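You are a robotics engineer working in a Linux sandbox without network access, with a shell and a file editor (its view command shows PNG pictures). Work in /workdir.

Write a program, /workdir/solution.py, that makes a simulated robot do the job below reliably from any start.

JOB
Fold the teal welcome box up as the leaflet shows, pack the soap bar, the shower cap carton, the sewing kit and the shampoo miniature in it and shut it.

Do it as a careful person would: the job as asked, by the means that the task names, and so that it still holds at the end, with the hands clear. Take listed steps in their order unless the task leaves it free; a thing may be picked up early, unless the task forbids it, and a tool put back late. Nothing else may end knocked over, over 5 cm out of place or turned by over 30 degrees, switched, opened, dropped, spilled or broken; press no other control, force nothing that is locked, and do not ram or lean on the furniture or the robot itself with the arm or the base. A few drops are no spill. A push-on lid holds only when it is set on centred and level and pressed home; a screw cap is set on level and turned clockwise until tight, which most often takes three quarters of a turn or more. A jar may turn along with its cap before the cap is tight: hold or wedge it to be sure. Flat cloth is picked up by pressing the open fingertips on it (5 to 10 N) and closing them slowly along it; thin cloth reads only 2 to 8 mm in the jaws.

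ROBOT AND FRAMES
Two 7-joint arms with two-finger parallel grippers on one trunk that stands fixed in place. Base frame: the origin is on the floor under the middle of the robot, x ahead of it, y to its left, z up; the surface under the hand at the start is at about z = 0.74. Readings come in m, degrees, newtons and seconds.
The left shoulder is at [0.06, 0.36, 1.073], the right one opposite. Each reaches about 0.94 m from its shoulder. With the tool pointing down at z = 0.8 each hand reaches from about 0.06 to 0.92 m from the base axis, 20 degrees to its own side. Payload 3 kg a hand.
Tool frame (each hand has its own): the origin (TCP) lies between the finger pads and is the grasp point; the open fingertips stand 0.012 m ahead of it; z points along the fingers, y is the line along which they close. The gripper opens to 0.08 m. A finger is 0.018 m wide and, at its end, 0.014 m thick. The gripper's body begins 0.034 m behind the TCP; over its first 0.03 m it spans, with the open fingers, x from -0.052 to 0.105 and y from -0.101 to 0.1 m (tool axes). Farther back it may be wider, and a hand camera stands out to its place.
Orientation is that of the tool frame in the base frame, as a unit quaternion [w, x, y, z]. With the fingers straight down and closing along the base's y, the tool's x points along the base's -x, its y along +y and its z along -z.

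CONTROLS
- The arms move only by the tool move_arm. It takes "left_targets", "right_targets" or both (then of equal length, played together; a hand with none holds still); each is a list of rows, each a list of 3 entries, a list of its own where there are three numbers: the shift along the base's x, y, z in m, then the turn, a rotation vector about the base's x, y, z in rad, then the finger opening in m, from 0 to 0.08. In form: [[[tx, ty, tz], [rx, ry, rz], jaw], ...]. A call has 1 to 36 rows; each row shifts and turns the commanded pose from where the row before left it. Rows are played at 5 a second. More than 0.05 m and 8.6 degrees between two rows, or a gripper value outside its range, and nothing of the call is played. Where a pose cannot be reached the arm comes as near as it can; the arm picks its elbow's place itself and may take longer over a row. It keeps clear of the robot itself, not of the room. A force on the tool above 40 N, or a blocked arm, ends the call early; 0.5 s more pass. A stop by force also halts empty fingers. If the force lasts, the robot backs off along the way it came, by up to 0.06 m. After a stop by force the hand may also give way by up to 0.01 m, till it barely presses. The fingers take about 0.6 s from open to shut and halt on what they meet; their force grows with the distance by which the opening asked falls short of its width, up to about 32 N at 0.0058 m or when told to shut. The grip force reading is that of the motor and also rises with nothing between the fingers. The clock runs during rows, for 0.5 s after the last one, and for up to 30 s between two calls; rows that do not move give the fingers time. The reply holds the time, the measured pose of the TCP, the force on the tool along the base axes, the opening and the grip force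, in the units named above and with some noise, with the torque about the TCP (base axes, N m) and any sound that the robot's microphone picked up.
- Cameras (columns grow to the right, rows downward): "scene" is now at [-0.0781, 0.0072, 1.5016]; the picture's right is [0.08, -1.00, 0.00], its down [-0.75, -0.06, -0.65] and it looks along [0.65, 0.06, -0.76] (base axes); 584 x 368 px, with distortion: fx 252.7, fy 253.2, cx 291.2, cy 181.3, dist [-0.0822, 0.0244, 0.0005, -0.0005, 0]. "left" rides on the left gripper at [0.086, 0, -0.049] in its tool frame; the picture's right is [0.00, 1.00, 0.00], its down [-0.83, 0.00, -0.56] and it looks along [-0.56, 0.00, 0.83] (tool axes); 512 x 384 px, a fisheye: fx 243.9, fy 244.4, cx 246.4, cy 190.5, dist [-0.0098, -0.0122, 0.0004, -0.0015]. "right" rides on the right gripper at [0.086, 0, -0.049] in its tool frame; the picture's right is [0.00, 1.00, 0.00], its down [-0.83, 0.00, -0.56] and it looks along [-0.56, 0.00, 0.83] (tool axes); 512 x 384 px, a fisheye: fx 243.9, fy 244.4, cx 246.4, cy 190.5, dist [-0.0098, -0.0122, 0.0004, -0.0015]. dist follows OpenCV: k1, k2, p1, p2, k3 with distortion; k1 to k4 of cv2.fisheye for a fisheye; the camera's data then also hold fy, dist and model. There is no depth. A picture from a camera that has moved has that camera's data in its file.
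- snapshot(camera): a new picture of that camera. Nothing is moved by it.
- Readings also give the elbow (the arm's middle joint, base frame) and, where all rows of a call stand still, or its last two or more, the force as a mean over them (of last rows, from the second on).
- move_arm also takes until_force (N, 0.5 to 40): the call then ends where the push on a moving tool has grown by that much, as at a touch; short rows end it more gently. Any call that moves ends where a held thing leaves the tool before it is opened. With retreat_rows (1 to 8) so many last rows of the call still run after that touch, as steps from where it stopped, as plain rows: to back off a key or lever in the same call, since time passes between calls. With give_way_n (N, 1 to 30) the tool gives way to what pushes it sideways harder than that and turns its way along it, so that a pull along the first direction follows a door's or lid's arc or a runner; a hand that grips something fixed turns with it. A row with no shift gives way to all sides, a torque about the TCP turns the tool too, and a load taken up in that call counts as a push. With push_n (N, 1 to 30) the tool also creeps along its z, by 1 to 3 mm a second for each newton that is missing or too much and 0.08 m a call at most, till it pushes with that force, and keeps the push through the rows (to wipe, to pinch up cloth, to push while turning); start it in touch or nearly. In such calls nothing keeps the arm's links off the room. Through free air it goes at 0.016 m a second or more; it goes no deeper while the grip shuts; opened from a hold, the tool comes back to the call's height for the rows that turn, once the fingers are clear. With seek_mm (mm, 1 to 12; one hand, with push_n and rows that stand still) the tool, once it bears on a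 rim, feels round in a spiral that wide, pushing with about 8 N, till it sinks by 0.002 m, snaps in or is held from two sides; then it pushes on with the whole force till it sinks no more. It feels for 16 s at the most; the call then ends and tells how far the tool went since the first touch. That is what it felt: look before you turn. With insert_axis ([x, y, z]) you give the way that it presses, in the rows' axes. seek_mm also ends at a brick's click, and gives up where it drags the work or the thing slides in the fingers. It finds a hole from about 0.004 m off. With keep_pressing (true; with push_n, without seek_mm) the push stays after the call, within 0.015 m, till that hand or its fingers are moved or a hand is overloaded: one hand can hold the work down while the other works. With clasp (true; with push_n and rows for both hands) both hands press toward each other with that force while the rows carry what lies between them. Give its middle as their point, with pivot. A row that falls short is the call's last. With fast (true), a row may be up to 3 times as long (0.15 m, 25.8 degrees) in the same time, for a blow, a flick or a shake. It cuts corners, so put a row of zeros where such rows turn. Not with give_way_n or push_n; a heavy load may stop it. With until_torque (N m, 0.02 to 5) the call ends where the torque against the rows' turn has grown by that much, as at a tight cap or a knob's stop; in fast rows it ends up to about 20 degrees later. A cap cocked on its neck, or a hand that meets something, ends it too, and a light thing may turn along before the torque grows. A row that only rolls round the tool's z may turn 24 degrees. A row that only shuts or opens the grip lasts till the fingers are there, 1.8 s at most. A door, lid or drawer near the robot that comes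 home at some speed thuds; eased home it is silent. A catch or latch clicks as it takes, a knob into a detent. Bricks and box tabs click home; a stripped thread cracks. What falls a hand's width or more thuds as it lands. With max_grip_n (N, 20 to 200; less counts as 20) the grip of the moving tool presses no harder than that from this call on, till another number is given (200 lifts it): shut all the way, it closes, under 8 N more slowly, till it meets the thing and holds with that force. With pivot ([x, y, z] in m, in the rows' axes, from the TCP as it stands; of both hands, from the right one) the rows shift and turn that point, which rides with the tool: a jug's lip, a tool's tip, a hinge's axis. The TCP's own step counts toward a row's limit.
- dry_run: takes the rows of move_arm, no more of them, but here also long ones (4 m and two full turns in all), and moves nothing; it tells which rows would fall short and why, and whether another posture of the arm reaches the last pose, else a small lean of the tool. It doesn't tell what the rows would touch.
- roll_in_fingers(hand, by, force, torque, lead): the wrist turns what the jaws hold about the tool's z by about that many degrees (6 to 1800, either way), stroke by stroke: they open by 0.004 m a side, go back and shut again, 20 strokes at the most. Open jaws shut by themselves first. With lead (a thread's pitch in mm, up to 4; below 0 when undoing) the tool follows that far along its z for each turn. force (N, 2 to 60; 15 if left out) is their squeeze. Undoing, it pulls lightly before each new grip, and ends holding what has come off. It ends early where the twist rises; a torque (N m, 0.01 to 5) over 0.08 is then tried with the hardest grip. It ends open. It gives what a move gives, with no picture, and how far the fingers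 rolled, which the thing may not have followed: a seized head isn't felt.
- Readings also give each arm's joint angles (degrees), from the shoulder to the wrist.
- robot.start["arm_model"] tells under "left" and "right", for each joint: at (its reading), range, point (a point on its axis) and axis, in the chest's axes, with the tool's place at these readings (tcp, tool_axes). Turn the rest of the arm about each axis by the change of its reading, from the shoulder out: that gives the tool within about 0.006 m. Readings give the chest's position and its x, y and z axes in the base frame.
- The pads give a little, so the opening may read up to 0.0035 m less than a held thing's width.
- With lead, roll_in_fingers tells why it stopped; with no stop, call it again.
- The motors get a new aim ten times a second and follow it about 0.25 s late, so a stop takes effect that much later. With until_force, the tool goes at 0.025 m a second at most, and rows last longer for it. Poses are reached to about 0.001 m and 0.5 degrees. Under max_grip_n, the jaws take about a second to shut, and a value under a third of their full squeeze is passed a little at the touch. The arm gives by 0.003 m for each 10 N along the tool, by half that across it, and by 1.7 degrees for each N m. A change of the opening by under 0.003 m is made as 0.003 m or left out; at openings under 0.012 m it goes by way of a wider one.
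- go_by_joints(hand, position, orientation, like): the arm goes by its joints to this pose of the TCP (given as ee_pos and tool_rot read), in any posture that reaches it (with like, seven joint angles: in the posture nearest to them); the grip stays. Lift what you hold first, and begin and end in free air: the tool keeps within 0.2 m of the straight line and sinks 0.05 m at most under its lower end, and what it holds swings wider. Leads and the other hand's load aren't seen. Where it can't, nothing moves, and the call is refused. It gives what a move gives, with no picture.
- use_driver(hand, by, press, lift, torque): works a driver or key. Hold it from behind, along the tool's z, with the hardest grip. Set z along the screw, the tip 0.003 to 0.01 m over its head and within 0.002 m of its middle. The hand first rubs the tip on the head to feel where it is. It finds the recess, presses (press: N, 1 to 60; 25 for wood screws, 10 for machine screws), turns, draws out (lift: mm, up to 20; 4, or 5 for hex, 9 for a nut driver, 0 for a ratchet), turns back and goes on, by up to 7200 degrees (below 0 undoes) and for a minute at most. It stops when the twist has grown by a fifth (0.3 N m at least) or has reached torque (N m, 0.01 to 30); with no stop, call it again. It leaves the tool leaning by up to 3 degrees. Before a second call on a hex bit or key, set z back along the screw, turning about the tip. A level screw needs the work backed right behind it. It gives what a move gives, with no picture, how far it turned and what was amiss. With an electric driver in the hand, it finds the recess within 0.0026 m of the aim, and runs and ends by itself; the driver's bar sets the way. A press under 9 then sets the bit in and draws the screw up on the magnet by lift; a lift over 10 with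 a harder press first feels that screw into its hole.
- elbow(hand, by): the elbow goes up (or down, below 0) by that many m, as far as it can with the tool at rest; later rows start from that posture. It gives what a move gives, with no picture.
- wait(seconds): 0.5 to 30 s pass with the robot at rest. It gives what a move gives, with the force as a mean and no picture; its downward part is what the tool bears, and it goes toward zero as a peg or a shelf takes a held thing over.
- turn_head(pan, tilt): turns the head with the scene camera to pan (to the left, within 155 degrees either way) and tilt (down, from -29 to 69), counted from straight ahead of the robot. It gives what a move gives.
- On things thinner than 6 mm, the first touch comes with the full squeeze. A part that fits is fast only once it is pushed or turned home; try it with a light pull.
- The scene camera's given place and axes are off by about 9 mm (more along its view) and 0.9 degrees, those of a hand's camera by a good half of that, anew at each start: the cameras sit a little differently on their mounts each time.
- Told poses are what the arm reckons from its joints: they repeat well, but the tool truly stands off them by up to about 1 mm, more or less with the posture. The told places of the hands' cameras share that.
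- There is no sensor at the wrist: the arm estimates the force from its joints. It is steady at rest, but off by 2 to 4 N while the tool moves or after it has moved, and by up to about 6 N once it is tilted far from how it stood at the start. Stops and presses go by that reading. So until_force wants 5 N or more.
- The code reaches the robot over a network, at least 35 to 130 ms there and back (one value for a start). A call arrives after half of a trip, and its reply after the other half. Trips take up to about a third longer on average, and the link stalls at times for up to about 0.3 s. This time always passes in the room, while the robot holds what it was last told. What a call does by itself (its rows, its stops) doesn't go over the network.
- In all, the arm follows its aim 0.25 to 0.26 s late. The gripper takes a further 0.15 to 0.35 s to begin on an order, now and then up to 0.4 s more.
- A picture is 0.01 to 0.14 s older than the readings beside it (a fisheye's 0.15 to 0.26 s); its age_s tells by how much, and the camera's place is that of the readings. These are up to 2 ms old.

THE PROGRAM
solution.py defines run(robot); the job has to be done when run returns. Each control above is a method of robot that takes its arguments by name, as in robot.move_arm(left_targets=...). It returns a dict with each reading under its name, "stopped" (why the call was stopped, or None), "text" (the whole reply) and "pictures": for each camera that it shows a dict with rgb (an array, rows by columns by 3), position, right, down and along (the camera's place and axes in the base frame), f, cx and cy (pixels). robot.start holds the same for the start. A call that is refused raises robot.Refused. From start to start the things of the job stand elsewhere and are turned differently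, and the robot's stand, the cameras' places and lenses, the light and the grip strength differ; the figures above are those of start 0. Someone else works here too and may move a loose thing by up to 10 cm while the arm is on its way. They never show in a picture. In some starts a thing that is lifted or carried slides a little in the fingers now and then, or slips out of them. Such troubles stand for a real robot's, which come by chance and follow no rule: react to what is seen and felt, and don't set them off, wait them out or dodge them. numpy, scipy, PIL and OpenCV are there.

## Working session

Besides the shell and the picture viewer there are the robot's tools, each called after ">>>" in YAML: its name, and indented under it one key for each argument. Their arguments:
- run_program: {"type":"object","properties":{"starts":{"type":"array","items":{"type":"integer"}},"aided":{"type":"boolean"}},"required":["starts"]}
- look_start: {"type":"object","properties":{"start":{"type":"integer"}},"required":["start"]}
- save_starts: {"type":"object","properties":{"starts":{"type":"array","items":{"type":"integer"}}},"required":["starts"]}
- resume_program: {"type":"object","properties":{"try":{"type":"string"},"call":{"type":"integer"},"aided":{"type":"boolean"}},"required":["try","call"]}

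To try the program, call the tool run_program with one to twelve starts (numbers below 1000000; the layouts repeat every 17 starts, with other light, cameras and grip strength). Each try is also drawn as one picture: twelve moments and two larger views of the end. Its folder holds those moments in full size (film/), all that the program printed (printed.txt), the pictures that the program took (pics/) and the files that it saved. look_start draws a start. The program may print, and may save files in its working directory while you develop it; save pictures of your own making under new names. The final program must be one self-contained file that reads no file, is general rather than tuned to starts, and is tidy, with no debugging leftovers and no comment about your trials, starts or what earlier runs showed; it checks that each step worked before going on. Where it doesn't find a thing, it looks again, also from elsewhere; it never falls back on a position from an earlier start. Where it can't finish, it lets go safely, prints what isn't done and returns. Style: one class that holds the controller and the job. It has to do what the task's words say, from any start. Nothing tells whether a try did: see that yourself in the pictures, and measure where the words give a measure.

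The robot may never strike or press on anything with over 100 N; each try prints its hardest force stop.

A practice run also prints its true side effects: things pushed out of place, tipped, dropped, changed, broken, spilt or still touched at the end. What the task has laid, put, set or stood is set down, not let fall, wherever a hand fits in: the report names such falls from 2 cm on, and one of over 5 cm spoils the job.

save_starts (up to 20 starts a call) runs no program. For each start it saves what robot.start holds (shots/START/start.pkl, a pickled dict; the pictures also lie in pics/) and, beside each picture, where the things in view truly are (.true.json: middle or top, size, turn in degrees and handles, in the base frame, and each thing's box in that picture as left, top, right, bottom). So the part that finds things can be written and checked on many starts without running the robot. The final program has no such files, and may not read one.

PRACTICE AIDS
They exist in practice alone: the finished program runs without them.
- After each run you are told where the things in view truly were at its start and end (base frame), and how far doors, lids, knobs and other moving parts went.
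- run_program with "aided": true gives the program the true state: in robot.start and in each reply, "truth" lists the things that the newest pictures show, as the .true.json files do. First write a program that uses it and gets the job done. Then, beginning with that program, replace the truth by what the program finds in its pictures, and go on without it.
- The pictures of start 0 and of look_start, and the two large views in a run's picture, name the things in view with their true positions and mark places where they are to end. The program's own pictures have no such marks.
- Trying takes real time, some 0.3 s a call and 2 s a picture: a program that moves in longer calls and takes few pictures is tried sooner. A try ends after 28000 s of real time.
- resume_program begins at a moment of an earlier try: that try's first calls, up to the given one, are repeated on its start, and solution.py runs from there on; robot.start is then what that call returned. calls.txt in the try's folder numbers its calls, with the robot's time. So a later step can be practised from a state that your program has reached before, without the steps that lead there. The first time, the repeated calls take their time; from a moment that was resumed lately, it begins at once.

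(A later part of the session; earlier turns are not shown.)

```bash
cd /workdir && sed -n 1,520p final.py
```

```text
"""Folds the teal welcome box as its leaflet shows, packs the four amenities in it and shuts it.

The box is modelled as hinged panels. Fitting that model to the hand cameras' pictures gives its pose and every fold's angle.
"""
import contextlib
import itertools

import cv2
import numpy as np
from scipy import ndimage
from scipy.spatial.transform import Rotation

HANDS = ('left', 'right')
OTHER = {'left': 'right', 'right': 'left'}
SIGN = {'left': -1, 'right': 1}
TIP = 11.7
FINGER = 14.
HOVER = 130.
SHOULDER = np.array([60., 360])
TEAL, WOOD, TRAY = (-0.62, 0.03), (0.19, -0.26), (0.025, 0)
FLIP = np.diag([1., -1, -1])
WORKPLACE = np.array([540., -190, 200])
MAP_CORNER, MAP_CELLS, CELL = np.array([150., -750]), (190, 280), 5.
GRID = MAP_CORNER + CELL * np.moveaxis(np.indices(MAP_CELLS), 0, -1)
HALF_BLANK = [(0, -148), (45, -148), (90, -146), (125, -109), (136, -89), (138, -30), (138, 30), (136, 103), (125, 141), (125, 188),
              (75, 240), (25, 240)]
# Length, width, colour, and the place in the box with the direction in which the thing is pushed there.
ITEMS = {'soap bar': (54, 37, (0.06, -0.11), (64, 1, 0)),
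         'shower cap carton': (60, 36, (-0.19, 0.16), (-64, 1, 180)),
         'sewing kit': (56, 36, (0.28, 0.06), (0, -19, -90)),
         'shampoo miniature': (53, 31, (-0.22, -0.22), (0, 21, -90))}
ITEM_HEIGHT = 17


def rot(axis, deg):
    return Rotation.from_euler(axis, deg, degrees=True).as_matrix()


def sin(a):
    return np.sin(np.radians(a))


def cos(a):
    return np.cos(np.radians(a))


def ray(a):
    return np.array([cos(a), sin(a)])


def unit(v):
    return np.array(v) / np.linalg.norm(v)


def wrap(a):
    return (a + 180) % 360 - 180


def mirrored(points):
    return list(points) + [(-x, y) for x, y in points[::-1]]


def placed(points, poses):
    """Box-frame points in the table plane, for each of a stack of box poses."""
    x, y = np.transpose(points)
    X, Y, a = np.moveaxis(np.asarray(poses, float), -1, 0)[..., None]
    return np.stack([X + x * cos(a) - y * sin(a), Y + x * sin(a) + y * cos(a)], -1)


def project(pic, points):
    x, y, z = np.moveaxis((points - pic['origin']) @ pic['axes'], -1, 0)
    k = pic['dist']
    if pic['model'] == 'fisheye':
        r = np.hypot(x, y) + 1e-9
        t = np.minimum(np.arctan2(r, z), 1.6)
        scale = t * np.polyval([*k[3::-1], 1], t * t) / r
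        u, v = x * scale, y * scale
    else:
        a, b = x / np.maximum(z, 1), y / np.maximum(z, 1)
        r2 = a * a + b * b
        scale = np.polyval([k[4], k[1], k[0], 1], np.minimum(r2, 2.5))
        u = a * scale + 2 * k[2] * a * b + k[3] * (r2 + 2 * a * a)
        v = b * scale + 2 * k[3] * a * b + k[2] * (r2 + 2 * b * b)
    return np.stack([pic['f'] * u + pic['cx'], pic['fy'] * v + pic['cy']], -1)


def sample(image, pixels):
    return cv2.remap(image, pixels.astype(np.float32), None, cv2.INTER_LINEAR)


def mounted(pic, error):
    """The picture with its camera shifted and turned by the error of its mount."""
    turn = Rotation.from_rotvec(error[3:], degrees=True).as_matrix()
    return dict(pic, origin=pic['origin'] + pic['axes'] @ error[:3], axes=pic['axes'] @ turn)


def filled(shape, outlines):
    mask = np.zeros(shape, np.uint8)
    for outline in outlines:
        cv2.fillPoly(mask, [np.int32(outline * 16)], 1, shift=4)
    return mask


def coverage(weights, outlines):
    """The sum of a picture's weights within the outlines."""
    mask = filled(weights.shape, outlines)
    return cv2.mean(weights, mask)[0] * cv2.countNonZero(mask)


@contextlib.contextmanager
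def reported(name):
    """Prints a trouble with the named thing and goes on."""
    try:
        yield
    except RuntimeError as trouble:
        print('The %s: %s.' % (name, trouble))


def climb(score, x, steps, rounds=4):
    """A pattern search for the highest score, whose steps are halved each round."""
    best = score(x)
    for scale in 0.5 ** np.arange(rounds):
        before = None
        while best != before:
            before = best
            for step in np.r_[steps, np.negative(steps)] * scale:
                while (value := score(x + step)) > best:
                    x, best = x + step, value
    return x, best


def cut_out():
    """For each panel of the blank: its parent, a point of its crease, the direction away from that, and its outline."""
    tab = [(71, -145.7), (71, -148.5), (36, -148.5), (36, -145.7)]
    panels = {'base': (None, (0, 0), 0, mirrored([(96.5, -59.2), (96.5, 59.1)])),
              'front wall': ('base', (0, -59.2), -90, mirrored([(97.5, -59.2), (97.5, -100.2)])),
              'wall top': ('front wall', (0, -100.2), -90, mirrored([(93, -100.2), (93, -107.1)])),
              'inner wall': ('wall top', (0, -107.1), -90, mirrored([(93, -107.1), (90.4, -145.7), *tab])),
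              'back wall': ('base', (0, 59.1), 90, mirrored([(96.5, 59.1), (96.5, 100)])),
              'lid': ('back wall', (0, 100), 90, mirrored([(93, 100), (93, 208.4)])),
              'lid flap': ('lid', (0, 208.4), 90, mirrored([(87, 208.4), (75, 240.8)]))}
    wing = [(92.5, 107.3), (100, 109.3), (105, 112.8), (111.5, 119.6), (118, 129.6), (124.7, 142), (124.7, 188.8), (92.5, 201.8)]
    for side, s in SIGN.items():
        for name, parent, crease, az, outline in (
                (' side', 'base', (96.5, 0), 90 - 90 * s, [(96.5, -56), (137.7, -56), (137.7, 56), (96.5, 56)]),
                (' front ear', side + ' side', (0, -56), -90, [(100.3, -56), (100.3, -109), (125.5, -109), (135.5, -89), (135.5, -56)]),
                (' back ear', side + ' side', (0, 56), 90, [(100.3, 56), (100.3, 103.6), (125.5, 103.6), (135, 83.6), (135, 56)]),
                (' lid wing', 'lid', (92.5, 165), 90 - 90 * s, wing)):
            panels[side + name] = parent, np.multiply(crease, (s, 1)), az, np.multiply(outline, (s, 1))
    return panels


def scans(names):
    """Groups of panels whose angles are sought together, each with the angles to try. An overbent side has its ears bent back."""
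    pairs = list(itertools.product(range(0, 97, 6), repeat=2))
    if 'inner wall' in names:
        return [(names, [(a, b, c) for a, b in pairs for c in ((20, 40, 60) if b > 45 else (0,))] + [(90, 76, 104)])]
    if 'front wall' in names or 'back wall' in names:
        return [(names, pairs)]
    return [([name, name.replace('side', 'front ear'), name.replace('side', 'back ear')],
             [(a, ear, ear) for a in range(0, 101, 3) for ear in (0, -12, -24, -36) if a > 70 or not ear]) if name.endswith('side')
            else ([name], np.arange(-48 * ('ear' in name), 113, 3)[:, None]) for name in names]


PANELS = cut_out()
NAMES = list(PANELS)


class Job:
    """Lengths are in mm, angles in degrees. The box frame has x along the walls' length and y toward the lid."""

    def __init__(self, robot):
        self.robot = robot
        self.last = robot.start
        self.table = 740.4
        self.p, self.R = {}, {}
        self.jaw = {h: float(np.clip(self.width(h), 0, 80)) for h in HANDS}
        self.sync()
        self.box, self.front_spin, self.clicks = None, 90, 0
        self.angle = dict.fromkeys(NAMES, 0.)
        self.aims = itertools.cycle((-56.5, -59, -54.5))
        self.seen, self.maps, self.white, self.mount = {}, {}, {}, {}
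        self.trace_blank()

    # ---- readings

    def pos(self, h):
        return np.array(self.last[h + '_ee_pos']) * 1000

    def ori(self, h):
        w, x, y, z = self.last[h + '_tool_rot']
        return Rotation.from_quat([x, y, z, w]).as_matrix()

    def force(self, h):
        return np.array(self.last[h + '_ft_force'])

    def width(self, h):
        return self.last[h + '_grip_width'] * 1000

    def squeeze(self, h):
        return self.last[h + '_grasp_force']

    def sync(self):
        for h in HANDS:
            self.p[h], self.R[h] = self.pos(h), self.ori(h)

    # ---- motion

    def play(self, tracks, step=30., turn=8., **options):
        """Plays {hand: [(position, rotation, jaw), ...]}, where None keeps a value, and tells whether it got to the end."""
        rows = {h: [] for h in tracks}
        now = {h: (self.p[h], self.R[h], self.jaw[h]) for h in tracks}
        for i in range(max(map(len, tracks.values()))):
            legs, n = {}, 1
            for h, track in tracks.items():
                goal = track[min(i, len(track) - 1)]
                goal = tuple(a if a is not None else b for a, b in zip(goal, now[h]))
                d = goal[0] - now[h][0]
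                w = Rotation.from_matrix(goal[1] @ now[h][1].T).as_rotvec()
                legs[h], now[h] = (d, w, goal[2]), goal
                n = max(n, int(np.ceil(max(np.linalg.norm(d) / step, np.degrees(np.linalg.norm(w)) / turn) - 1e-6)))
            for h, (d, w, jaw) in legs.items():
                rows[h] += [[(d / n / 1000).tolist(), (w / n).tolist(), float(jaw) / 1000]] * n
        for i in range(0, len(next(iter(rows.values()))), 36):
            self.last = self.robot.move_arm(**{h + '_targets': r[i:i + 36] for h, r in rows.items()}, **options)
            self.clicks += self.last['text'].count('click')
            done = not self.last['stopped'] and 'out of reach' not in self.last['text']
            if not done:
                break
        for h in tracks:
            self.p[h], self.R[h], self.jaw[h] = now[h]
        if not done:
            self.sync()
        return done

    def follow(self, h, track, **options):
        if not self.play({h: track}, **options) or np.linalg.norm(self.pos(h) - self.p[h]) > 20:
            raise RuntimeError('the %s hand was stopped' % h)

    def shift(self, h, d, **options):
        return self.play({h: [(self.p[h] + np.array(d, float), None, None)]}, **options)

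    def grip(self, h, jaw, **options):
        self.play({h: [(None, None, jaw)]}, **options)

    def loosen(self, h):
        if self.squeeze(h) > 2 and self.width(h) > 1:
            self.grip(h, min(self.width(h) + 14, 80))

    def wait(self, seconds):
        self.last = self.robot.wait(seconds=seconds)

    def arm(self, h, q):
        """Tool positions, rotations and Jacobians (m, rad) for a stack of postures."""
        model, start = self.robot.start['arm_model'][h], self.robot.start
        R, t = np.tile(np.eye(3), (len(q), 1, 1)), np.tile(start['chest position'], (len(q), 1))
        axes, points = [], []
        for i in range(7):
            axes.append(R @ unit(model['axis'][i]))
            points.append(R @ model['point'][i] + t)
            turn = Rotation.from_rotvec(axes[i] * np.radians(q[:, i:i + 1] - model['at'][i])).as_matrix()
            R, t = turn @ R, np.einsum('nij,nj->ni', turn, t - points[i]) + points[i]
        p = R @ model['tcp'] + t
        J = np.stack([np.c_[np.cross(a, p - o), 0.3 * a] for a, o in zip(axes, points)], 2)
        return p, R @ np.transpose(model['tool_axes']), J

    def solve(self, h, q, p, R, rounds, free=np.ones(7)):
        for _ in range(rounds):
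            at, M, J = self.arm(h, q)
            J = J * free
            miss = np.c_[p / 1000 - at, 0.3 * Rotation.from_matrix(R @ M.transpose(0, 2, 1)).as_rotvec()]
            step = np.einsum('nij,ni->nj', J, np.linalg.solve(J @ J.transpose(0, 2, 1) + 2e-4 * np.eye(6), miss[..., None])[..., 0])
            q = q + np.degrees(step) / np.maximum(1, 3 * np.abs(step).max(1, keepdims=True))
        return q, np.linalg.norm(miss, axis=1) * 1000

    def posture(self, h, poses):
        """The joint angles at the first pose from which the arm follows all poses with the most room, and that room."""
        side = -SIGN[h]
        low, high = np.transpose(self.robot.start['arm_model'][h]['range'])
        p, R = poses[0][:2]
        bearing = np.degrees(np.arctan2(p[1] - side * SHOULDER[1], p[0] - SHOULDER[0]))
        out = np.arange(-20., 61, 10)
        roll = wrap(side * (np.degrees(np.arctan2(R[1, 0], R[0, 0])) - bearing) - 135) - 45
        q = np.array([[-side * bearing - o, 35, o, 120, o, 40, roll] for o in out])
        q, _ = self.solve(h, q, p, R, 14, np.arange(7) > 0)
        q[:, 6] = wrap(q[:, 6] + 45) - 45
        first, room = q, np.full(len(q), 30.)
        for goal, M in (pose[:2] for pose in poses):
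            w = Rotation.from_matrix(M @ R.T).as_rotvec()
            n = int(max(np.linalg.norm(goal - p) / 60, np.linalg.norm(w) / 0.3)) + 1
            for k in np.arange(1, n + 1) / n:
                q, miss = self.solve(h, q, p + (goal - p) * k, Rotation.from_rotvec(w * k).as_matrix() @ R, 4)
                room = np.min([room, (q - low).min(1), (high - q).min(1), 20 + 0.4 * q[:, 5], 130 - abs(q[:, 4]), q[:, 3] - 25, 30 - 10 * miss], 0)
            p, R = goal, M
        best = np.argmax(room - 0.1 * abs(out - 10))
        return first[best], room[best]

    def above(self, pose):
        return np.r_[pose[0][:2], max(pose[0][2], self.table + HOVER)], pose[1]

    def room(self, h, poses):
        return self.posture(h, [self.above(poses[0]), *poses])[1]

    def hover(self, h, *poses):
        """Up and across to above the first pose, in a posture that suits all of them."""
        (above, R), jaw = self.above(poses[0]), poses[0][2]
        joints = self.posture(h, [(above, R), *poses])[0]
        self.loosen(h)
        self.shift(h, [0, 0, max(0, self.table + HOVER - self.p[h][2])], max_grip_n=200)
        x, y, z, w = Rotation.from_matrix(R).as_quat()
        try:
            self.last = self.robot.go_by_joints(hand=h, position=(above / 1000).tolist(), orientation=[w, x, y, z], like=joints.tolist())
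        except self.robot.Refused as why:
            raise RuntimeError(why)
        self.p[h], self.R[h] = above, R
        if self.last['stopped']:
            self.sync()
            raise RuntimeError('the %s hand was stopped on its way' % h)
        if jaw is not None and abs(jaw - self.jaw[h]) > 1:
            self.grip(h, jaw)

    def travel(self, h, *poses):
        self.hover(h, *poses)
        self.follow(h, poses[:1], step=20)

    def park(self, h):
        home = np.array([450., -SIGN[h] * 510, self.table + 240])
        if np.linalg.norm(self.pos(h) - home) > 10:
            self.hover(h, (home, rot('z', -SIGN[h] * 100) @ FLIP, 80))

    # ---- box frame

    def world(self, x, y, z):
        return np.r_[self.box[:2], self.table] + rot('z', self.box[2]) @ np.array([x, y, z], float)

    def local(self, p):
        return rot('z', self.box[2]).T @ (p - np.r_[self.box[:2], self.table])

    def at(self, xyz, az, lean=0., spin=0., inward=0., jaw=None):
        """Fingers down with the hand's top leaning toward az, where spin 0 has the camera. The point of the fingertips' plane that lies
        `inward` of the tool's axis, away from az, comes to xyz."""
        leaning = rot('z', self.box[2] + az) @ rot('y', lean)
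        return self.world(*xyz) - leaning @ [-inward, 0, -TIP], leaning @ rot('z', spin) @ FLIP, jaw

    # ---- seeing

    def trace_blank(self):
        """Points along all panels' outlines with their outward normals, and a raster of which panel lies where."""
        self.raster = np.full((600, 600), -1, np.int32)
        rows = []
        for k, (_, _, _, outline) in enumerate(PANELS.values()):
            outline = np.array(outline, float)
            cv2.fillPoly(self.raster, [np.int32((outline[:, ::-1] + 300) * 16)], k, shift=4)
            way = np.sign(cv2.contourArea(np.float32(outline), True))
            for a, b in zip(outline, np.roll(outline, -1, 0)):
                n = int(np.ceil(np.linalg.norm(b - a) / 5))
                rows += [(*(a + (b - a) * (i + 0.5) / n), 0, *(way * unit(b - a)[::-1] * [1, -1]), 0, k) for i in range(n)]
        self.rim, self.normal, owner = np.hsplit(np.array(rows), [3, 6])
        self.owner = np.int32(owner[:, 0])
        neighbour = self.panel_at(self.rim + 2 * self.normal)
        self.cut, self.crease = neighbour < 0, np.maximum(neighbour, self.owner)
        self.rim += 1.2 * self.normal * ~self.cut[:, None]

    def panel_at(self, points):
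        cells = np.int32(np.clip(points[..., :2] + 300.5, 0, 599))
        return self.raster[cells[..., 0], cells[..., 1]]

    def frames(self, x):
        """Each panel's rotation and shift from the flat blank to the base frame; x holds the box's pose and then the panels' angles."""
        turns = Rotation.from_rotvec([np.r_[ray(az - 90), 0] * a for (_, _, az, _), a in zip(PANELS.values(), x[3:])], degrees=True).as_matrix()
        R, t = {None: rot('z', x[2])}, {None: np.r_[x[:2], self.table + 1.5]}
        for (name, (parent, crease, _, _)), turn in zip(PANELS.items(), turns):
            R[name] = R[parent] @ turn
            t[name] = t[parent] + (R[parent] - R[name])[:, :2] @ crease
        return np.array([R[name] for name in NAMES]), np.array([t[name] for name in NAMES])

    def edges(self, x, pic):
        """The rim points where the picture should turn from teal to something else: their panels, their places on these, their
        pixels and the direction of that turn."""
        R, t = self.frames(x)
        eye = np.einsum('kij,ki->kj', R, pic['origin'] - t)
        sight = eye[self.owner] - self.rim
        open_cut = self.cut & ((sight * self.normal).sum(1) > 0.25 * np.linalg.norm(sight, axis=1))
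        near, far = np.flatnonzero(self.cut | (x[3 + self.crease] > 45) & (sight[:, 2] < 0)), np.flatnonzero(open_cut)
        k = np.r_[near, far]
        face = np.sign(np.r_[sight[near, 2:], -sight[far, 2:]]) * [0, 0, 1.5]
        owner, spots = self.owner[k], self.rim[k] + face + 0.5 * open_cut[k, None] * self.normal[k]
        points, along, outward = (np.einsum('nij,nj->ni', R[owner], v) + t[owner] for v in (
            spots, spots + np.cross(self.normal[k], [0, 0, 1]), spots + np.where(open_cut[k, None], -face, self.normal[k])))
        ends = np.einsum('kij,nki->nkj', R, points[:, None] - t) - eye
        reach = -eye[:, 2] / ends[..., 2]
        hit = self.panel_at(eye + reach[..., None] * ends) == np.arange(len(NAMES))
        hidden = (hit & (reach > 0) & (reach < 0.985) & (owner[:, None] != np.arange(len(NAMES)))).any(1)
        pixels = project(pic, points)
        across = (project(pic, along) - pixels)[:, ::-1] * [1, -1]
        across *= np.sign((across * (project(pic, outward) - pixels)).sum(1, keepdims=True))
        keep = ~hidden & (np.linalg.norm(across, axis=1) > 0.2) & (sample(pic['valid'], pixels[None])[0] > 0.99)
        return owner[keep], spots[keep], pixels[keep], across[keep]

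    def contrast(self, image, pixels, across, offsets):
        """How much the image falls off across the edges, at these offsets from them."""
        across = across / np.linalg.norm(across, axis=1, keepdims=True)
        points = pixels[:, None] + across[:, None] * np.array(offsets)[:, None]
        return sum(side * sample(image, points + (across[:, ::-1] * [k, -k] - 1.2 * side * across)[:, None])
                   for side in (1, -1) for k in (-2, 0, 2)) / 3

    def silhouette(self, x, pic):
        R, t = self.frames(x)
        points = np.einsum('nij,nj->ni', R[self.owner], self.rim) + t[self.owner]
        return np.split(project(pic, points), np.flatnonzero(np.diff(self.owner)) + 1)

    def overlap(self, x, pics):
        return sum(coverage(pic['teal'], self.silhouette(x, pic)) for pic in pics)

    def likeness(self, x, pics):
        total = self.overlap(x, pics)
        for pic in pics:
            _, _, pixels, across = self.edges(x, pic)
            if len(pixels):
                total += 3 * np.clip(self.contrast(pic['teal'], pixels, across, [-1.5, 0, 1.5]).max(1), 0, 0.8) @ np.linalg.norm(across, axis=1)
        return total

    def adjust(self, h, x, pics, spread):
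        """Least squares on the edges for the box's pose, the panels' angles and the camera's mount; also counts the edge points found."""
        x = prior = np.r_[x, self.mount.get(h, np.zeros(6))]
        known = np.diag(1. / np.square([*spread, *([0.4] * 3 + [0.08] * 3 if h in self.mount else [2.5, 2.5, 5.5] + [0.14] * 3)]))
        for span in (8, 6, 5, 4, 3, 3, 2.5, 2.5):
            offsets = np.arange(-span, span + 0.1, 0.25)
            A, b, found = known.copy(), known @ (prior - x), []
            nudged = [x, *(x + 0.01 * np.eye(len(x)))]
            frames = [self.frames(y) for y in nudged]
            for pic in pics:
                owner, spots, pixels, across = self.edges(x, mounted(pic, x[-6:]))
                if not len(pixels):
                    continue
                contrast, fine = (self.contrast(pic[kind], pixels, across, offsets) for kind in ('teal', 'dye'))
                best = np.argmax(contrast * np.exp(-0.5 * (offsets / span) ** 2), 1)
                near = abs(offsets - offsets[best, None]) < 2.1
                peak = np.maximum(fine - 0.6 * (fine * near).max(1, keepdims=True), 1e-6) * near
                miss = peak @ offsets / peak.sum(1)
                strength = np.clip(contrast[np.arange(len(best)), best] - 0.35, 0, 0.6) / 0.6
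                weight = strength / (1 + (3 * miss / span) ** 2) / 2.5
                moved = np.array([project(mounted(pic, y[-6:]), np.einsum('nij,nj->ni', R[owner], spots) + t[owner])
                                  for y, (R, t) in zip(nudged, frames)])
                J = np.einsum('kni,ni->nk', moved[1:] - moved[0], across / np.linalg.norm(across, axis=1, keepdims=True)) / 0.01
                A, b = A + J.T * weight @ J, b + J.T * weight @ miss
                found.append((strength > 0.3) & (abs(miss) < 1.5))
            x = x + np.linalg.solve(A, b)
        return x[:-6], x[-6:], sum(f.sum() for f in found)

    def misfit(self, x, pic):
        """How many pixels well within the box's silhouette, or next to it, have the wrong colour: their shares of the silhouette."""
        mask = filled(pic['teal'].shape, self.silhouette(x, pic))
        depth = ndimage.distance_transform_edt(mask) - ndimage.distance_transform_edt(1 - mask)
        inner, outer = (depth > 2) & (depth < 10) & (pic['valid'] > 0), (depth < -2) & (depth > -10) & (pic['valid'] > 0)
        return [(pic['teal'][ring] * sign > 0).sum() / (ring.sum() + 1) for ring, sign in ((inner, -1), (outer, 1))]

    def search(self, pics):
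        """The pose of the box that suits the pictures best, wherever it lies on the table."""
        teal = sum(sample(pic['teal'], project(pic, np.dstack([GRID, np.full(MAP_CELLS, self.table)]))) for pic in pics) > 0
        labels, _ = ndimage.label(ndimage.binary_opening(teal, iterations=4))
        sizes = np.bincount(labels.ravel())[1:] * CELL ** 2
        starts = [np.r_[GRID[labels == k + 1].mean(0) - 30 * ray(yaw + 90), yaw, list(self.angle.values())]
                  for k in np.flatnonzero(sizes > 12000) for yaw in range(0, 360, 30)]
        if not starts:
            return None
        steps = np.eye(len(starts[0]))[:3] * [[12], [12], [8]]
        return max((climb(lambda x: self.overlap(x, pics), x, steps, 3) for x in starts), key=lambda found: found[1])[0][:3]

    def fit(self, h, pics, pose, names=()):
        """Finds the box near the pose, with the named panels at any angle; tells whether the pictures bear that out."""
        if pose is None:
            return False
        seen = [mounted(pic, self.mount.get(h, np.zeros(6))) for pic in pics]

        def slid(x):
            return climb(lambda x: self.overlap(x, seen), x, np.eye(len(x))[:3] * [[8], [8], [4]])[0]

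        def folded(x):
            for group, angles in scans(names):
                trials = np.tile(x, (len(angles), 1))
                trials[:, [3 + NAMES.index(name) for name in group]] = angles
                x = max(trials, key=lambda x: self.likeness(x, seen))
            return x

        x = np.r_[pose, list(self.angle.values())]
        x = folded(slid(max(folded(slid(x)), folded(x), key=lambda x: self.likeness(slid(x), seen))))
        spread = [20, 20, 10] + [15 if name in names else 0.01 if name in ('base', 'wall top', 'inner wall') else 2.5 if abs(a) > 3 else 0.3
                                 for name, a in self.angle.items()]
        x, mount, found = self.adjust(h, x, pics, spread)
        misfit = np.mean([self.misfit(x, mounted(pic, mount)) for pic in pics], 0)
        if found < 30 * len(pics) or misfit[0] > 0.5 or misfit[1] > 0.3:
            return False
        self.box, self.angle = x[:3], dict(zip(NAMES, x[3:]))
        self.mount.setdefault(h, mount)
        return True

    def picture(self, camera):
        return self.develop(camera, self.robot.snapshot(camera=camera)['pictures'][camera])

    def develop(self, camera, pic):
        """Adds the camera's frame, the colours as logarithms of red and blue over green with white at zero, and how teal each pixel is."""
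        rgb = np.float32(pic['rgb'])
        colour = np.log((rgb[..., ::2] + 8) / (rgb[..., 1:2] + 8))
        card = (colour[..., 0] < -0.3) & (abs(colour[..., 1]) < 0.2) & (rgb[..., 1] > 70)
        if card.sum() > self.white.get(camera, (0, 300))[1]:
            self.white[camera] = np.median(colour[card], 0) - np.float32(TEAL), card.sum()
        colour -= self.white.get(camera, (0, 0))[0]
        valid = np.float32(ndimage.minimum_filter(ndimage.maximum_filter(rgb.max(2), 5), 15, mode='constant') > 16)
        return dict(pic, origin=np.array(pic['position']) * 1000, axes=np.transpose([pic['right'], pic['down'], pic['along']]),
                    colour=colour, valid=valid, teal=np.clip((-colour[..., 0] - 0.12) / 0.3, -1, 1),
                    dye=(rgb[..., 1] + 8) * (1 - np.exp(colour[..., 0] - WOOD[0])))

    def view(self, h, xy, bearing, away, height=160):
        """A picture of xy, with the camera at about this bearing and distance from it, or as nearly so as there is room."""
        choices = itertools.product((0, 25, -25, 50, -50, 180, 155, -155, 130, -130), (0, 22, -22, 44, -44), (0, -60, 60, 120))
        for turn, twist, more in sorted(choices, key=lambda c: 50 * abs(sin(c[0])) + abs(c[0]) / 9 + 0.6 * abs(c[1]) + 0.35 * abs(c[2])):
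            spot = xy + (away + more) * ray(bearing + turn) - 86 * ray(bearing + turn + twist)
            pose = np.r_[spot, self.table + height], rot('z', bearing + turn + twist) @ FLIP, 80
            if (np.linalg.norm(spot - self.pos(OTHER[h])[:2]) > 250 and self.clearance('tall', spot) > 125 and self.clearance('edge', spot) > -90
```

```bash
cd /workdir && sed -n 520,880p final.py
```

```text
            if (np.linalg.norm(spot - self.pos(OTHER[h])[:2]) > 250 and self.clearance('tall', spot) > 125 and self.clearance('edge', spot) > -90
                    and self.room(h, [pose]) > 8):
                with contextlib.suppress(RuntimeError):
                    self.hover(h, pose)
                    return self.picture(h)
        raise RuntimeError('the %s camera could not be brought over the work' % h)

    def locate(self, h, *names):
        """Measures the box's pose and the named panels' angles, from across their crease and from along it. A camera's first look
        has more views, which tell how it sits on its mount."""
        for turn in (0, 45, -45):
            creases = [PANELS[name][1:3] for name in names or ['back wall']]
            xy, bearing = self.world(*np.mean([crease for crease, _ in creases], 0), 0)[:2], self.box[2] + creases[0][1] + turn
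            views = [(0, 170, 160), (90, 110, 160)] if h in self.mount else [(0, 170, 160), (120, 110, 230), (240, 130, 170)]
            pics = [self.view(h, xy, bearing + more, away, height + 60 * ('lid' in names)) for more, away, height in views]
            if self.fit(h, pics, self.box, names) or self.fit(h, pics, self.search(pics), names):
                return
        raise RuntimeError('the box was not recognised')

    def spot(self, h, pic, name, near):
        """A thing's place, its turn and the height of its underside, or None if the picture does not show it near that point."""
        length, width, own, _ = ITEMS[name]
        pic = mounted(pic, self.mount[h])
        colour = cv2.blur(pic['colour'], (3, 3))
        nearest = np.min([np.linalg.norm(colour - other, axis=2) for other in (TEAL, WOOD, TRAY, *(item[2] for item in ITEMS.values()))], 0)
        mask = (np.linalg.norm(colour - own, axis=2) <= np.minimum(nearest, 0.22)) & (pic['rgb'].max(2) > 45)
        labels = ndimage.label(ndimage.binary_opening(mask, np.ones((3, 3))), np.ones((3, 3)))[0]
        cells = project(pic, np.dstack([GRID, np.full(MAP_CELLS, self.table + ITEM_HEIGHT)]))
        corners = np.array([(x, y) for x in (-0.5, 0, 0.5) for y in (-0.5, 0, 0.5)]) * [length, width]

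        def match(x):
            points = [np.c_[placed(corners, x[:3]), np.full(len(corners), self.table + x[3] + z)] for z in (0, ITEM_HEIGHT)]
            outline = cv2.convexHull(np.float32(project(pic, np.vstack(points))))
            shared = cv2.intersectConvexConvex(outline, hull)[0]
            return shared / (cv2.contourArea(outline) + cv2.contourArea(hull) - shared) * (-3 < x[3] < 45)

        found, best = None, 0.62
        for k in 1 + np.flatnonzero(np.bincount(labels.ravel())[1:] > 60):
            hull = cv2.convexHull(np.float32(np.argwhere(labels == k)[:, ::-1]))
            blob = filled(mask.shape, [hull])
            inside = sample(blob, cells) > 0
            if not (0.5 < inside.sum() * CELL ** 2 / (length * width) < 4 and np.linalg.norm(GRID[inside].mean(0) - near) < 200
                    and self.maps['edge'][inside].min() > -25 and self.maps['tall'][inside].mean() > 0):
                continue
            rim = ndimage.binary_dilation(blob, iterations=5) & ~ndimage.binary_dilation(blob, iterations=2)
            if np.percentile(np.linalg.norm(colour[rim] - np.median(colour[labels == k], 0), axis=1), 30) < 0.07:
                continue
            x = max((np.r_[GRID[inside].mean(0), yaw, 3.5] for yaw in range(0, 180, 15)), key=match)
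            sight = pic['origin'] - [*x[:2], self.table + 12]
            steps = np.r_[np.diag([4, 4, 8, 0])[:3], [np.r_[6 * sight[:2] / sight[2], 0, 6]]]
            x, share = climb(match, x, steps, 5)
            if x[3] < 12:
                x, share = climb(match, x + steps[3] * (3.5 - x[3]) / 6, steps[:3] / 2)
            if share > best:
                found, best = x, share
        return found

    def seek(self, name):
        """Looks for a thing where it was last, then on the tray, in the box and all over the table; also gives the things around it."""
        tray = GRID.reshape(-1, 2)[np.argmin(np.where(self.maps['tall'] > 0, self.maps['things'], 0))]
        table = GRID[10::40, 20::40][self.maps['edge'][10::40, 20::40] > 0]
        last = self.seen.get(name, tray)
        for k, xy in enumerate([last, last, tray, tray, self.box[:2], *sorted(table, key=lambda xy: np.linalg.norm(xy - last))]):
            h = 'left' if xy[1] > -270 else 'right'
            boxed = np.linalg.norm(xy - self.box[:2]) < 100
            self.park(OTHER[h])
            with contextlib.suppress(RuntimeError):
                pic = self.view(h, xy, 180 + SIGN[h] * 70 * (k % 2), 60 if boxed else 120, 160 - 25 * (k % 2))
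                item = self.spot(h, pic, name, xy)
                if boxed and not self.fit(h, [pic], self.box):
                    self.locate(h)
                if item is not None:
                    others = {other: self.spot(h, pic, other, xy) for other in ITEMS if other != name}
                    others = {other: pose for other, pose in others.items() if pose is not None}
                    self.seen.update({thing: pose[:2] for thing, pose in {name: item, **others}.items()})
                    return item, others
        raise RuntimeError('the %s was not found' % name)

    def chart(self, pic, pose):
        """Maps the distances to the table's edge, to whatever lies on it and to what stands at its rim; pic shows the blank at pose."""
        pixels = project(pic, np.dstack([GRID + pose[:2] - self.box[:2], np.full(MAP_CELLS, self.table)]))
        warmth, light = sample(pic['colour'], pixels) @ [1, -1], sample(pic['rgb'], pixels).sum(2)
        gap = CELL * ndimage.distance_transform_edt(1 - filled(MAP_CELLS, [(placed(mirrored(HALF_BLANK), self.box) - MAP_CORNER)[:, ::-1] / CELL]))
        near = (gap > 15) & (gap < 60)
        wood = ndimage.binary_opening((warmth > 0.62 * np.median(warmth[near])) & (light > 0.5 * np.median(light[near])), iterations=3)
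        labels = ndimage.label(wood | (gap < 12))[0]
        wood &= labels == labels[gap == 0][0]
        table = filled(MAP_CELLS, [cv2.convexHull(np.int32(np.argwhere(wood)[:, ::-1]))])
        things = ndimage.binary_opening((table > 0) & ~wood & (gap > 12), iterations=5)
        labels = ndimage.label(things)[0]
        rim = ndimage.binary_dilation(table == 0, iterations=3, border_value=1) & (GRID[..., 0] > pose[0])
        for name, free in (('edge', ndimage.binary_erosion(table, iterations=4)), ('things', ~things),
                           ('tall', ~(things & np.isin(labels, labels[rim])))):
            self.maps[name] = CELL * (ndimage.distance_transform_edt(free) - ndimage.distance_transform_edt(~free))

    def clearance(self, name, points):
        cells = np.clip(np.int32((points - MAP_CORNER) / CELL + 0.5), 0, np.subtract(MAP_CELLS, 1))
        return self.maps[name][cells[..., 0], cells[..., 1]]

    def crowding(self, name, points, poses, margin):
        """How far the worst of the box-frame points falls short of the margin in a map, for each of the box poses."""
        return np.maximum(0, margin - self.clearance(name, placed(points, poses)).min(-1))

    # ---- handling card

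    def hold(self, h, xy, az, lean=30, jaw=70, force=26, z=3):
        """Presses the card on the table with the fingertips' outer edges."""
        self.travel(h, self.at((*xy, z + 9), az, lean, 0, -8.7, jaw))
        self.play({h: [self.at((*xy, z - 4), az, lean, 0, -8.7)]}, step=2)
        for _ in range(6):
            miss = self.force(h) - [0, 0, force]
            if np.linalg.norm(miss) < 4:
                break
            self.shift(h, np.clip(miss * [0.25, 0.25, 0.33], -5, 5), step=2)
            if self.pos(h)[2] < self.at((*xy, z - 6), az, lean, 0, -8.7)[0][2]:
                raise RuntimeError('the %s hand slid off what it was to hold' % h)

    def release(self, h, height=80):
        self.play({h: [(self.pos(h) + [0, 0, 2], None, None)]}, step=6)
        self.shift(h, [0, 0, height])

    def fold_panel(self, h, hinge, az, length, start, angle, push):
        """One finger pins the card behind the crease while the other's pad takes the panel from start to angle."""
        out = np.r_[ray(az), 0]
        flat = not start
        crease = heel = min(64, (76 if flat else 89 if start < 40 else 82) - length * cos(start))
        overlap = 1.7 if flat else min(length * sin(start) - 2, 11)
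        jaw = heel + length - FINGER if flat else 80
        level, bias = 0, np.array([0., 0, -7])

        def brush(r, z):
            return self.at(np.r_[hinge, z + FINGER * sin(4)] + out * r, az, 4, spin, -jaw / 2, jaw)

        def pose(lean, width, load=1.):
            p, R, _ = self.at(np.r_[hinge, 3 + level] - out * heel, az, lean, spin, width / 2 + FINGER)
            return p + load * bias, R, jaw

        def edge(a, slack=0.):
            """The lean and the opening that hold the panel at a."""
            r, z = crease + length * cos(a) + 1.5 * sin(a), length * sin(a) - (0 if flat else 1.5 + 1.5 * cos(a))
            lean = np.degrees(np.arctan2(z, r) - np.arcsin(overlap / np.hypot(r, z)))
            way = max(a, 90 + lean)
            r, z = r - overlap * cos(way), z - overlap * sin(way)
            return -np.degrees(np.arctan2(z, r)), min(np.hypot(r, z) - FINGER + slack, 80)

        def free(a, slack=0., load=1.):
            lean, width = edge(a, slack)
            return pose(lean, width, load)[:2] + (width,)

        def move(track, gain=0.2):
            self.follow(h, track, step=2, turn=1.5, max_grip_n=20)
            miss = self.force(h) - rot('z', self.box[2]) @ (push * out + [0, 0, 21 if flat else 18])
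            bias[:] += np.clip(gain * miss * [0.6, 0.6, 1], -3, 3)

        def dwell(lean, width, load=1.):
            return [pose(lean + d, width, load) for d in (0.1, -0.1, 0.1, 0)]

        rooms = {}
        for spin in (90, -90):
            rooms[spin] = self.room(h, [pose(edge(a)[0], edge(a)[1]) for a in (start, min(angle, 110))]) - cos(self.box[2] + az + spin)
        spin = max(rooms, key=rooms.get)
        if flat:
            self.travel(h, brush(length + 7, 4), pose(*edge(angle)))
            self.play({h: [brush(length + 7, -2.5)]}, step=2)
            level = self.pos(h)[2] - brush(0, 0)[0][2]
            self.play({h: [brush(length + 7, level + 1), brush(length + 1, level + 0.7), brush(length - 3, level + 0.7)]}, step=2)
            if push < 5:
                self.box[:2] = self.world(*(-3 * out))[:2]
            lean = 1.8
            move([pose(2.5, jaw, 0), pose(lean, jaw)], 0.35)
        else:
            lean = edge(start)[0]
            self.travel(h, pose(lean, jaw, -1), pose(*edge(min(angle, 110))))
            move([pose(lean, jaw)], 0.35)
        if start < 40:
            for _ in range(6):
                move([pose(lean, self.width(h) - 1)], 0.35)
                jaw -= 3.01
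                move(dwell(lean, self.width(h) - 1))
                if self.squeeze(h) > (6 if flat else 2):
                    break
            crease += self.width(h) - edge(start)[1] - (0 if flat else 1)
            top = min(angle, 40)
            angles = start + (top - start) * np.linspace(0, 1, round((top - start) / 4.4) + 1) ** 0.8
            for a0, a in zip(angles, angles[1:]):
                track = []
                if self.squeeze(h) - 2.5 * (edge(a0)[1] - edge(a)[1]) < (5 if flat else 1):
                    jaw -= 3.01
                    track = dwell(*edge(a0))[:3]
                move(track + [pose(*edge(a))])
                if flat and self.squeeze(h) < 1.5:
                    raise RuntimeError('the edge slipped off the pad')
        if flat:
            self.wait(6)
            lean, jaw = edge(angle)[0], self.width(h)
            track = []
            for load in (0.8, 0.5):
                jaw = min(jaw + 3.01, 80)
                track += dwell(lean, jaw, load)
            self.play({h: track + [pose(lean, jaw, -0.5)]}, step=3)
        else:
            for part in np.array_split(np.linspace(max(start, 40), angle, 5 + int(angle - max(start, 40)) // 3)[1:], 4):
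                move([free(a) for a in part])
            self.wait(10)
            rest = 0.55 * angle
            back = [free(a) for a in np.linspace(angle, rest, 12)[1:]]
            self.play({h: back + [free(rest, 4, 0.9), free(rest, 8, 0.7), free(rest, 8, 0.5), free(rest, 8, 0)]}, step=5)

    def set_panel(self, h, name, goal, hinge, az, length, push=8):
        """Works a panel until it stands at the goal by itself; a crease keeps about 0.6 of the angle that it was held at."""
        for tries_left in range(8, -1, -1):
            start = self.angle[name] if length * sin(self.angle[name]) > 3.8 else 0
            if start >= goal - 5:
                return
            if not tries_left:
                raise RuntimeError('the %s does not stay up' % name)
            angle = 38 if not start else min(goal / 0.585, 98 if start < 25 and length > 40 else 176)
            with reported(name):
                self.fold_panel(h, hinge, az, length, start, angle, push)
            self.locate(h, name)

    def workplace(self, s=0):
        """The pose nearest to the handiest one that leaves room for the work, and for raising side s if that is given."""
        shifts = np.moveaxis(np.mgrid[-40:81:5, -70:41:5, 0:1], 0, -1).reshape(-1, 3)
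        poses = WORKPLACE + shifts
        table = mirrored([(96, 59), (96, -59), (146, 165), (9, 262), (9, -168)]) + [(160 * s, 0)]
        low = mirrored(HALF_BLANK + [(20, -180), (160, -80)])
        high = mirrored([(193, 133), (193, 197), (240, 73), (240, -73), (101, 300)])
        stretch = np.maximum(0, np.linalg.norm(poses[:, :2] - SHOULDER, axis=1) - 760) * (not s)
        cost = (self.crowding('edge', table, poses, 12 if s else 0) ** 2 + self.crowding('things', low, poses, 12) ** 2
                + self.crowding('tall', high, poses, 15) ** 2 + 4 * stretch ** 2 + (0.01 if s else 0.15) * (shifts ** 2).sum(1))
        return poses[np.argmin(cost)]

    def route(self, s, goal):
        """Box poses from here to the goal that keep clear: a slide, a turn about the blank's middle, and a slide."""
        here, there = placed([(0, 45)], [self.box, goal])[:, 0]
        turn = wrap(goal[2] - self.box[2])
        t = np.linspace(0, 1, 21)
        routes = []
        for way in (turn, turn - np.copysign(360, turn)):
            yaw = self.box[2] + way * np.interp(t, [0.2, 0.8], [0, 1])
            for via in there + np.moveaxis(np.mgrid[-120:121:30, -150:121:30], 0, -1).reshape(-1, 2):
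                middle = np.transpose([np.interp(t, [0, 0.2, 0.8, 1], [a, b, b, c]) for a, b, c in zip(here, via, there)])
                routes.append(np.c_[middle - 45 * ray(yaw + 90).T, yaw])
        routes = np.array(routes)
        hand = [(197 * s, 32), (197 * s, -32), (96 * s, 115), (96 * s, -115)]
        cost = (self.crowding('things', mirrored(HALF_BLANK), routes, 25) ** 2 + self.crowding('tall', hand, routes, 25) ** 2
                + 0.1 * self.crowding('edge', [(0, 45)], routes, 120) ** 2).sum(1)
        return routes[np.argmin(cost + np.linalg.norm(np.diff(routes, axis=1), axis=2).sum(1))]

    def astray(self, goal, slack):
        return np.linalg.norm(goal[:2] - self.box[:2]) > slack or abs(wrap(goal[2] - self.box[2])) > 0.4 * slack

    def slide(self, s, goal, slack, *panels):
        """Takes the box by its upright side s and slides it to the goal, with a new grip where the wrist's turn runs out."""
        h, az = 'right', 90 - 90 * s

        def track(spin):
            poses = [(np.r_[placed([(96.5 * s, 0)], pose)[0], self.table + 25 + TIP], rot('z', pose[2] + az + spin) @ FLIP, None) for pose in route]
            return [(poses[0][0] - [0, 0, 3], poses[0][1], None)] + poses + [(poses[-1][0] - [0, 0, 3], poses[-1][1], None)]

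        for tries_left in range(5, -1, -1):
            if not self.astray(goal, slack):
                return
            if not tries_left:
                raise RuntimeError('the box could not be brought to a handy place')
            route = self.route(s, goal)
            while len(route) > 8 and max(self.room(h, track(spin)) for spin in (90, -90)) < 4:
                route = route[:-3]
            poses = max(track(90), track(-90), key=lambda poses: self.room(h, poses))
            self.travel(h, poses[0][:2] + (36,), *poses)
            self.grip(h, 0, max_grip_n=20)
            if 1.2 < self.width(h) < 5 and self.play({h: poses}, step=15, turn=5):
                self.box = route[-1]
            self.grip(h, 36)
            self.locate(h, *panels)

    def put_back(self):
        """Returns a box that has crept away under the work to where both hands reach it well."""
        self.park('left')
        with reported('box'):
            self.slide(1, self.workplace(), 20)
        self.park('right')

    def fold_ear(self, h, s, t, angle):
        """Sweeps an ear round its crease with the shut fingers; s and t are the signs of its x and y."""
        def pose(a, z):
            face = np.clip(a + 25, -10, 120)
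            az = np.degrees(np.arctan2(t * sin(face), s * cos(face)))
            return self.at((s * (97.5 - 40 * sin(a)), t * (56 + 40 * cos(a)), z), az, np.interp(a, [0, 90], [8, 15]), 0, 0, 0)

        sweep = [pose(a, np.interp(a, [-10, 70, angle], [9, 16, 7])) for a in np.linspace(-65, angle, 26)]
        self.travel(h, *sweep[::5])
        self.follow(h, sweep, step=8)
        self.wait(10)
        self.follow(h, [pose(a, 7) for a in np.linspace(angle, 50, 6)[1:]] + [pose(50, 70)], step=12)

    def front(self, q, lean, inward, jaw):
        """A pose at the front wall's middle, jaws across it; q is the distance out from its crease and the height."""
        return self.at((0, -59.2 - q[0], q[1]), -90, lean, self.front_spin, inward, jaw)

    def face(self, wall, bend, s, top=None):
        """The point of the inner wall's outer face at s from its crease, for the front wall's angle and the bend beyond it."""
        top = max(bend / 2, bend - 14) if top is None else top
        return [0, 1.5] + 41 * ray(wall) + 6.9 * ray(wall + top) + s * ray(wall + bend) + 1.5 * ray(wall + bend - 90)

    def break_front(self):
        """With the base held down, a leaning pad lifts the kinked front by its edge, so that the lowest crease gives."""
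        wall, bend = self.angle['front wall'], self.angle['wall top'] + self.angle['inner wall']
        overlap = min(45.8 * sin(bend) + 41 * sin(wall) - 2.4, 18)

        def lift(more_wall, more_bend, lean, spent, gap):
            a, b = wall + more_wall, bend + more_bend
            return self.front(self.face(a, b, 38.9, bend + more_bend / 2) - (overlap - spent) * ray(max(90 - lean, a + b)) + [gap, 0], lean, -20, 40)

        rise = [lift(*row) for row in ((0, 0, 10, 0, 8), (0, 0, 10, 0, -2), (7, 9, 18, 1, -2), (14, 18, 25, 2, -1.5), (25, 18, 25, 2, -1),
                                       (40, 18, 25, 0, 0), (58, 18, 25, -4, 0))]
        self.travel('left', *rise[::3])
        for pose in rise[1:]:
            self.follow('left', [pose], step=4)
        self.wait(6)
        self.follow('left', [lift(40, 14, 25, 0, 0), lift(25, 8, 25, 0, 12)], step=6)

    def raise_front(self):
        """Pushes the front up with the back of a finger, then lays the inner wall over with the fingertips."""
        h = 'left'
        wall, bend = self.angle['front wall'], self.angle['wall top'] + self.angle['inner wall']

        def behind(wall, bend, lean, gap=0):
            return self.front(self.face(wall, bend, 38.9) - 8 * ray(max(90, wall + bend)) + [gap, 0], lean, 20.5, 13)

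        rise = [behind(wall, bend, 15, 12), behind(wall + 10, bend + 12, 15), behind(max(wall + 10, 70), bend + 20, 18), behind(88, 50, 20),
                behind(92, 55, 22)]
        self.hover(h, *rise[::2], self.front((-4, 6), -12, 0, 0))
        self.hold('right', (0, 88), 90)
        self.follow(h, rise[:1], step=20)
        self.follow(h, rise, step=5)
        self.follow(h, [self.front(self.face(91, bend, 33, top) - [0, down], 89 - bend, 20.5, 13)
                        for top, bend, down in ((42, 68, 1), (50, 78, 3), (58, 88, 5))], step=3)
        for row in ((86, 21, 2, 0, 14), (92, 23, 10, 0, 14), (105, 25, 10, 1, 7)):
            self.straddle(*row)

    def catch_front(self):
        """Takes up a front that has sprung open: the outer finger pushes it upright, then the inner one comes down on the inner wall."""
        wall = min(self.angle['front wall'], 60)
        reach = max(self.face(wall, self.angle['wall top'], 0, self.angle['wall top'])[0], 41 * cos(wall) + 2)
        rise = [self.front(q, 30, -40, 80) for q in ((reach + 10, 12), (reach - 10, 12), (12, 18), (1, 27))]
        self.hover('left', *rise[::3], self.front((-4, 6), -12, 0, 0))
        self.hold('right', (0, 88), 90)
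        self.follow('left', rise[:1], step=15)
        self.follow('left', rise, step=4, turn=2)
        for lean, jaw in ((30, 70), (30, 60), (30, 51), (31, 42), (25, 39), (20, 36)):
            self.pinch((1, 27), lean, -jaw / 2, jaw)

    def straddle(self, bend, s, lean, down, clear):
        """One finger bears on the inner wall at s from its crease while the other stays clear outside the front wall."""
        q = self.face(91, bend, s, 90)
        jaw = (clear - q[0]) / cos(lean)
        self.pinch(q - [0, down], lean, jaw / 2, jaw)

    def pinch(self, q, lean, inward, jaw, most=20):
```

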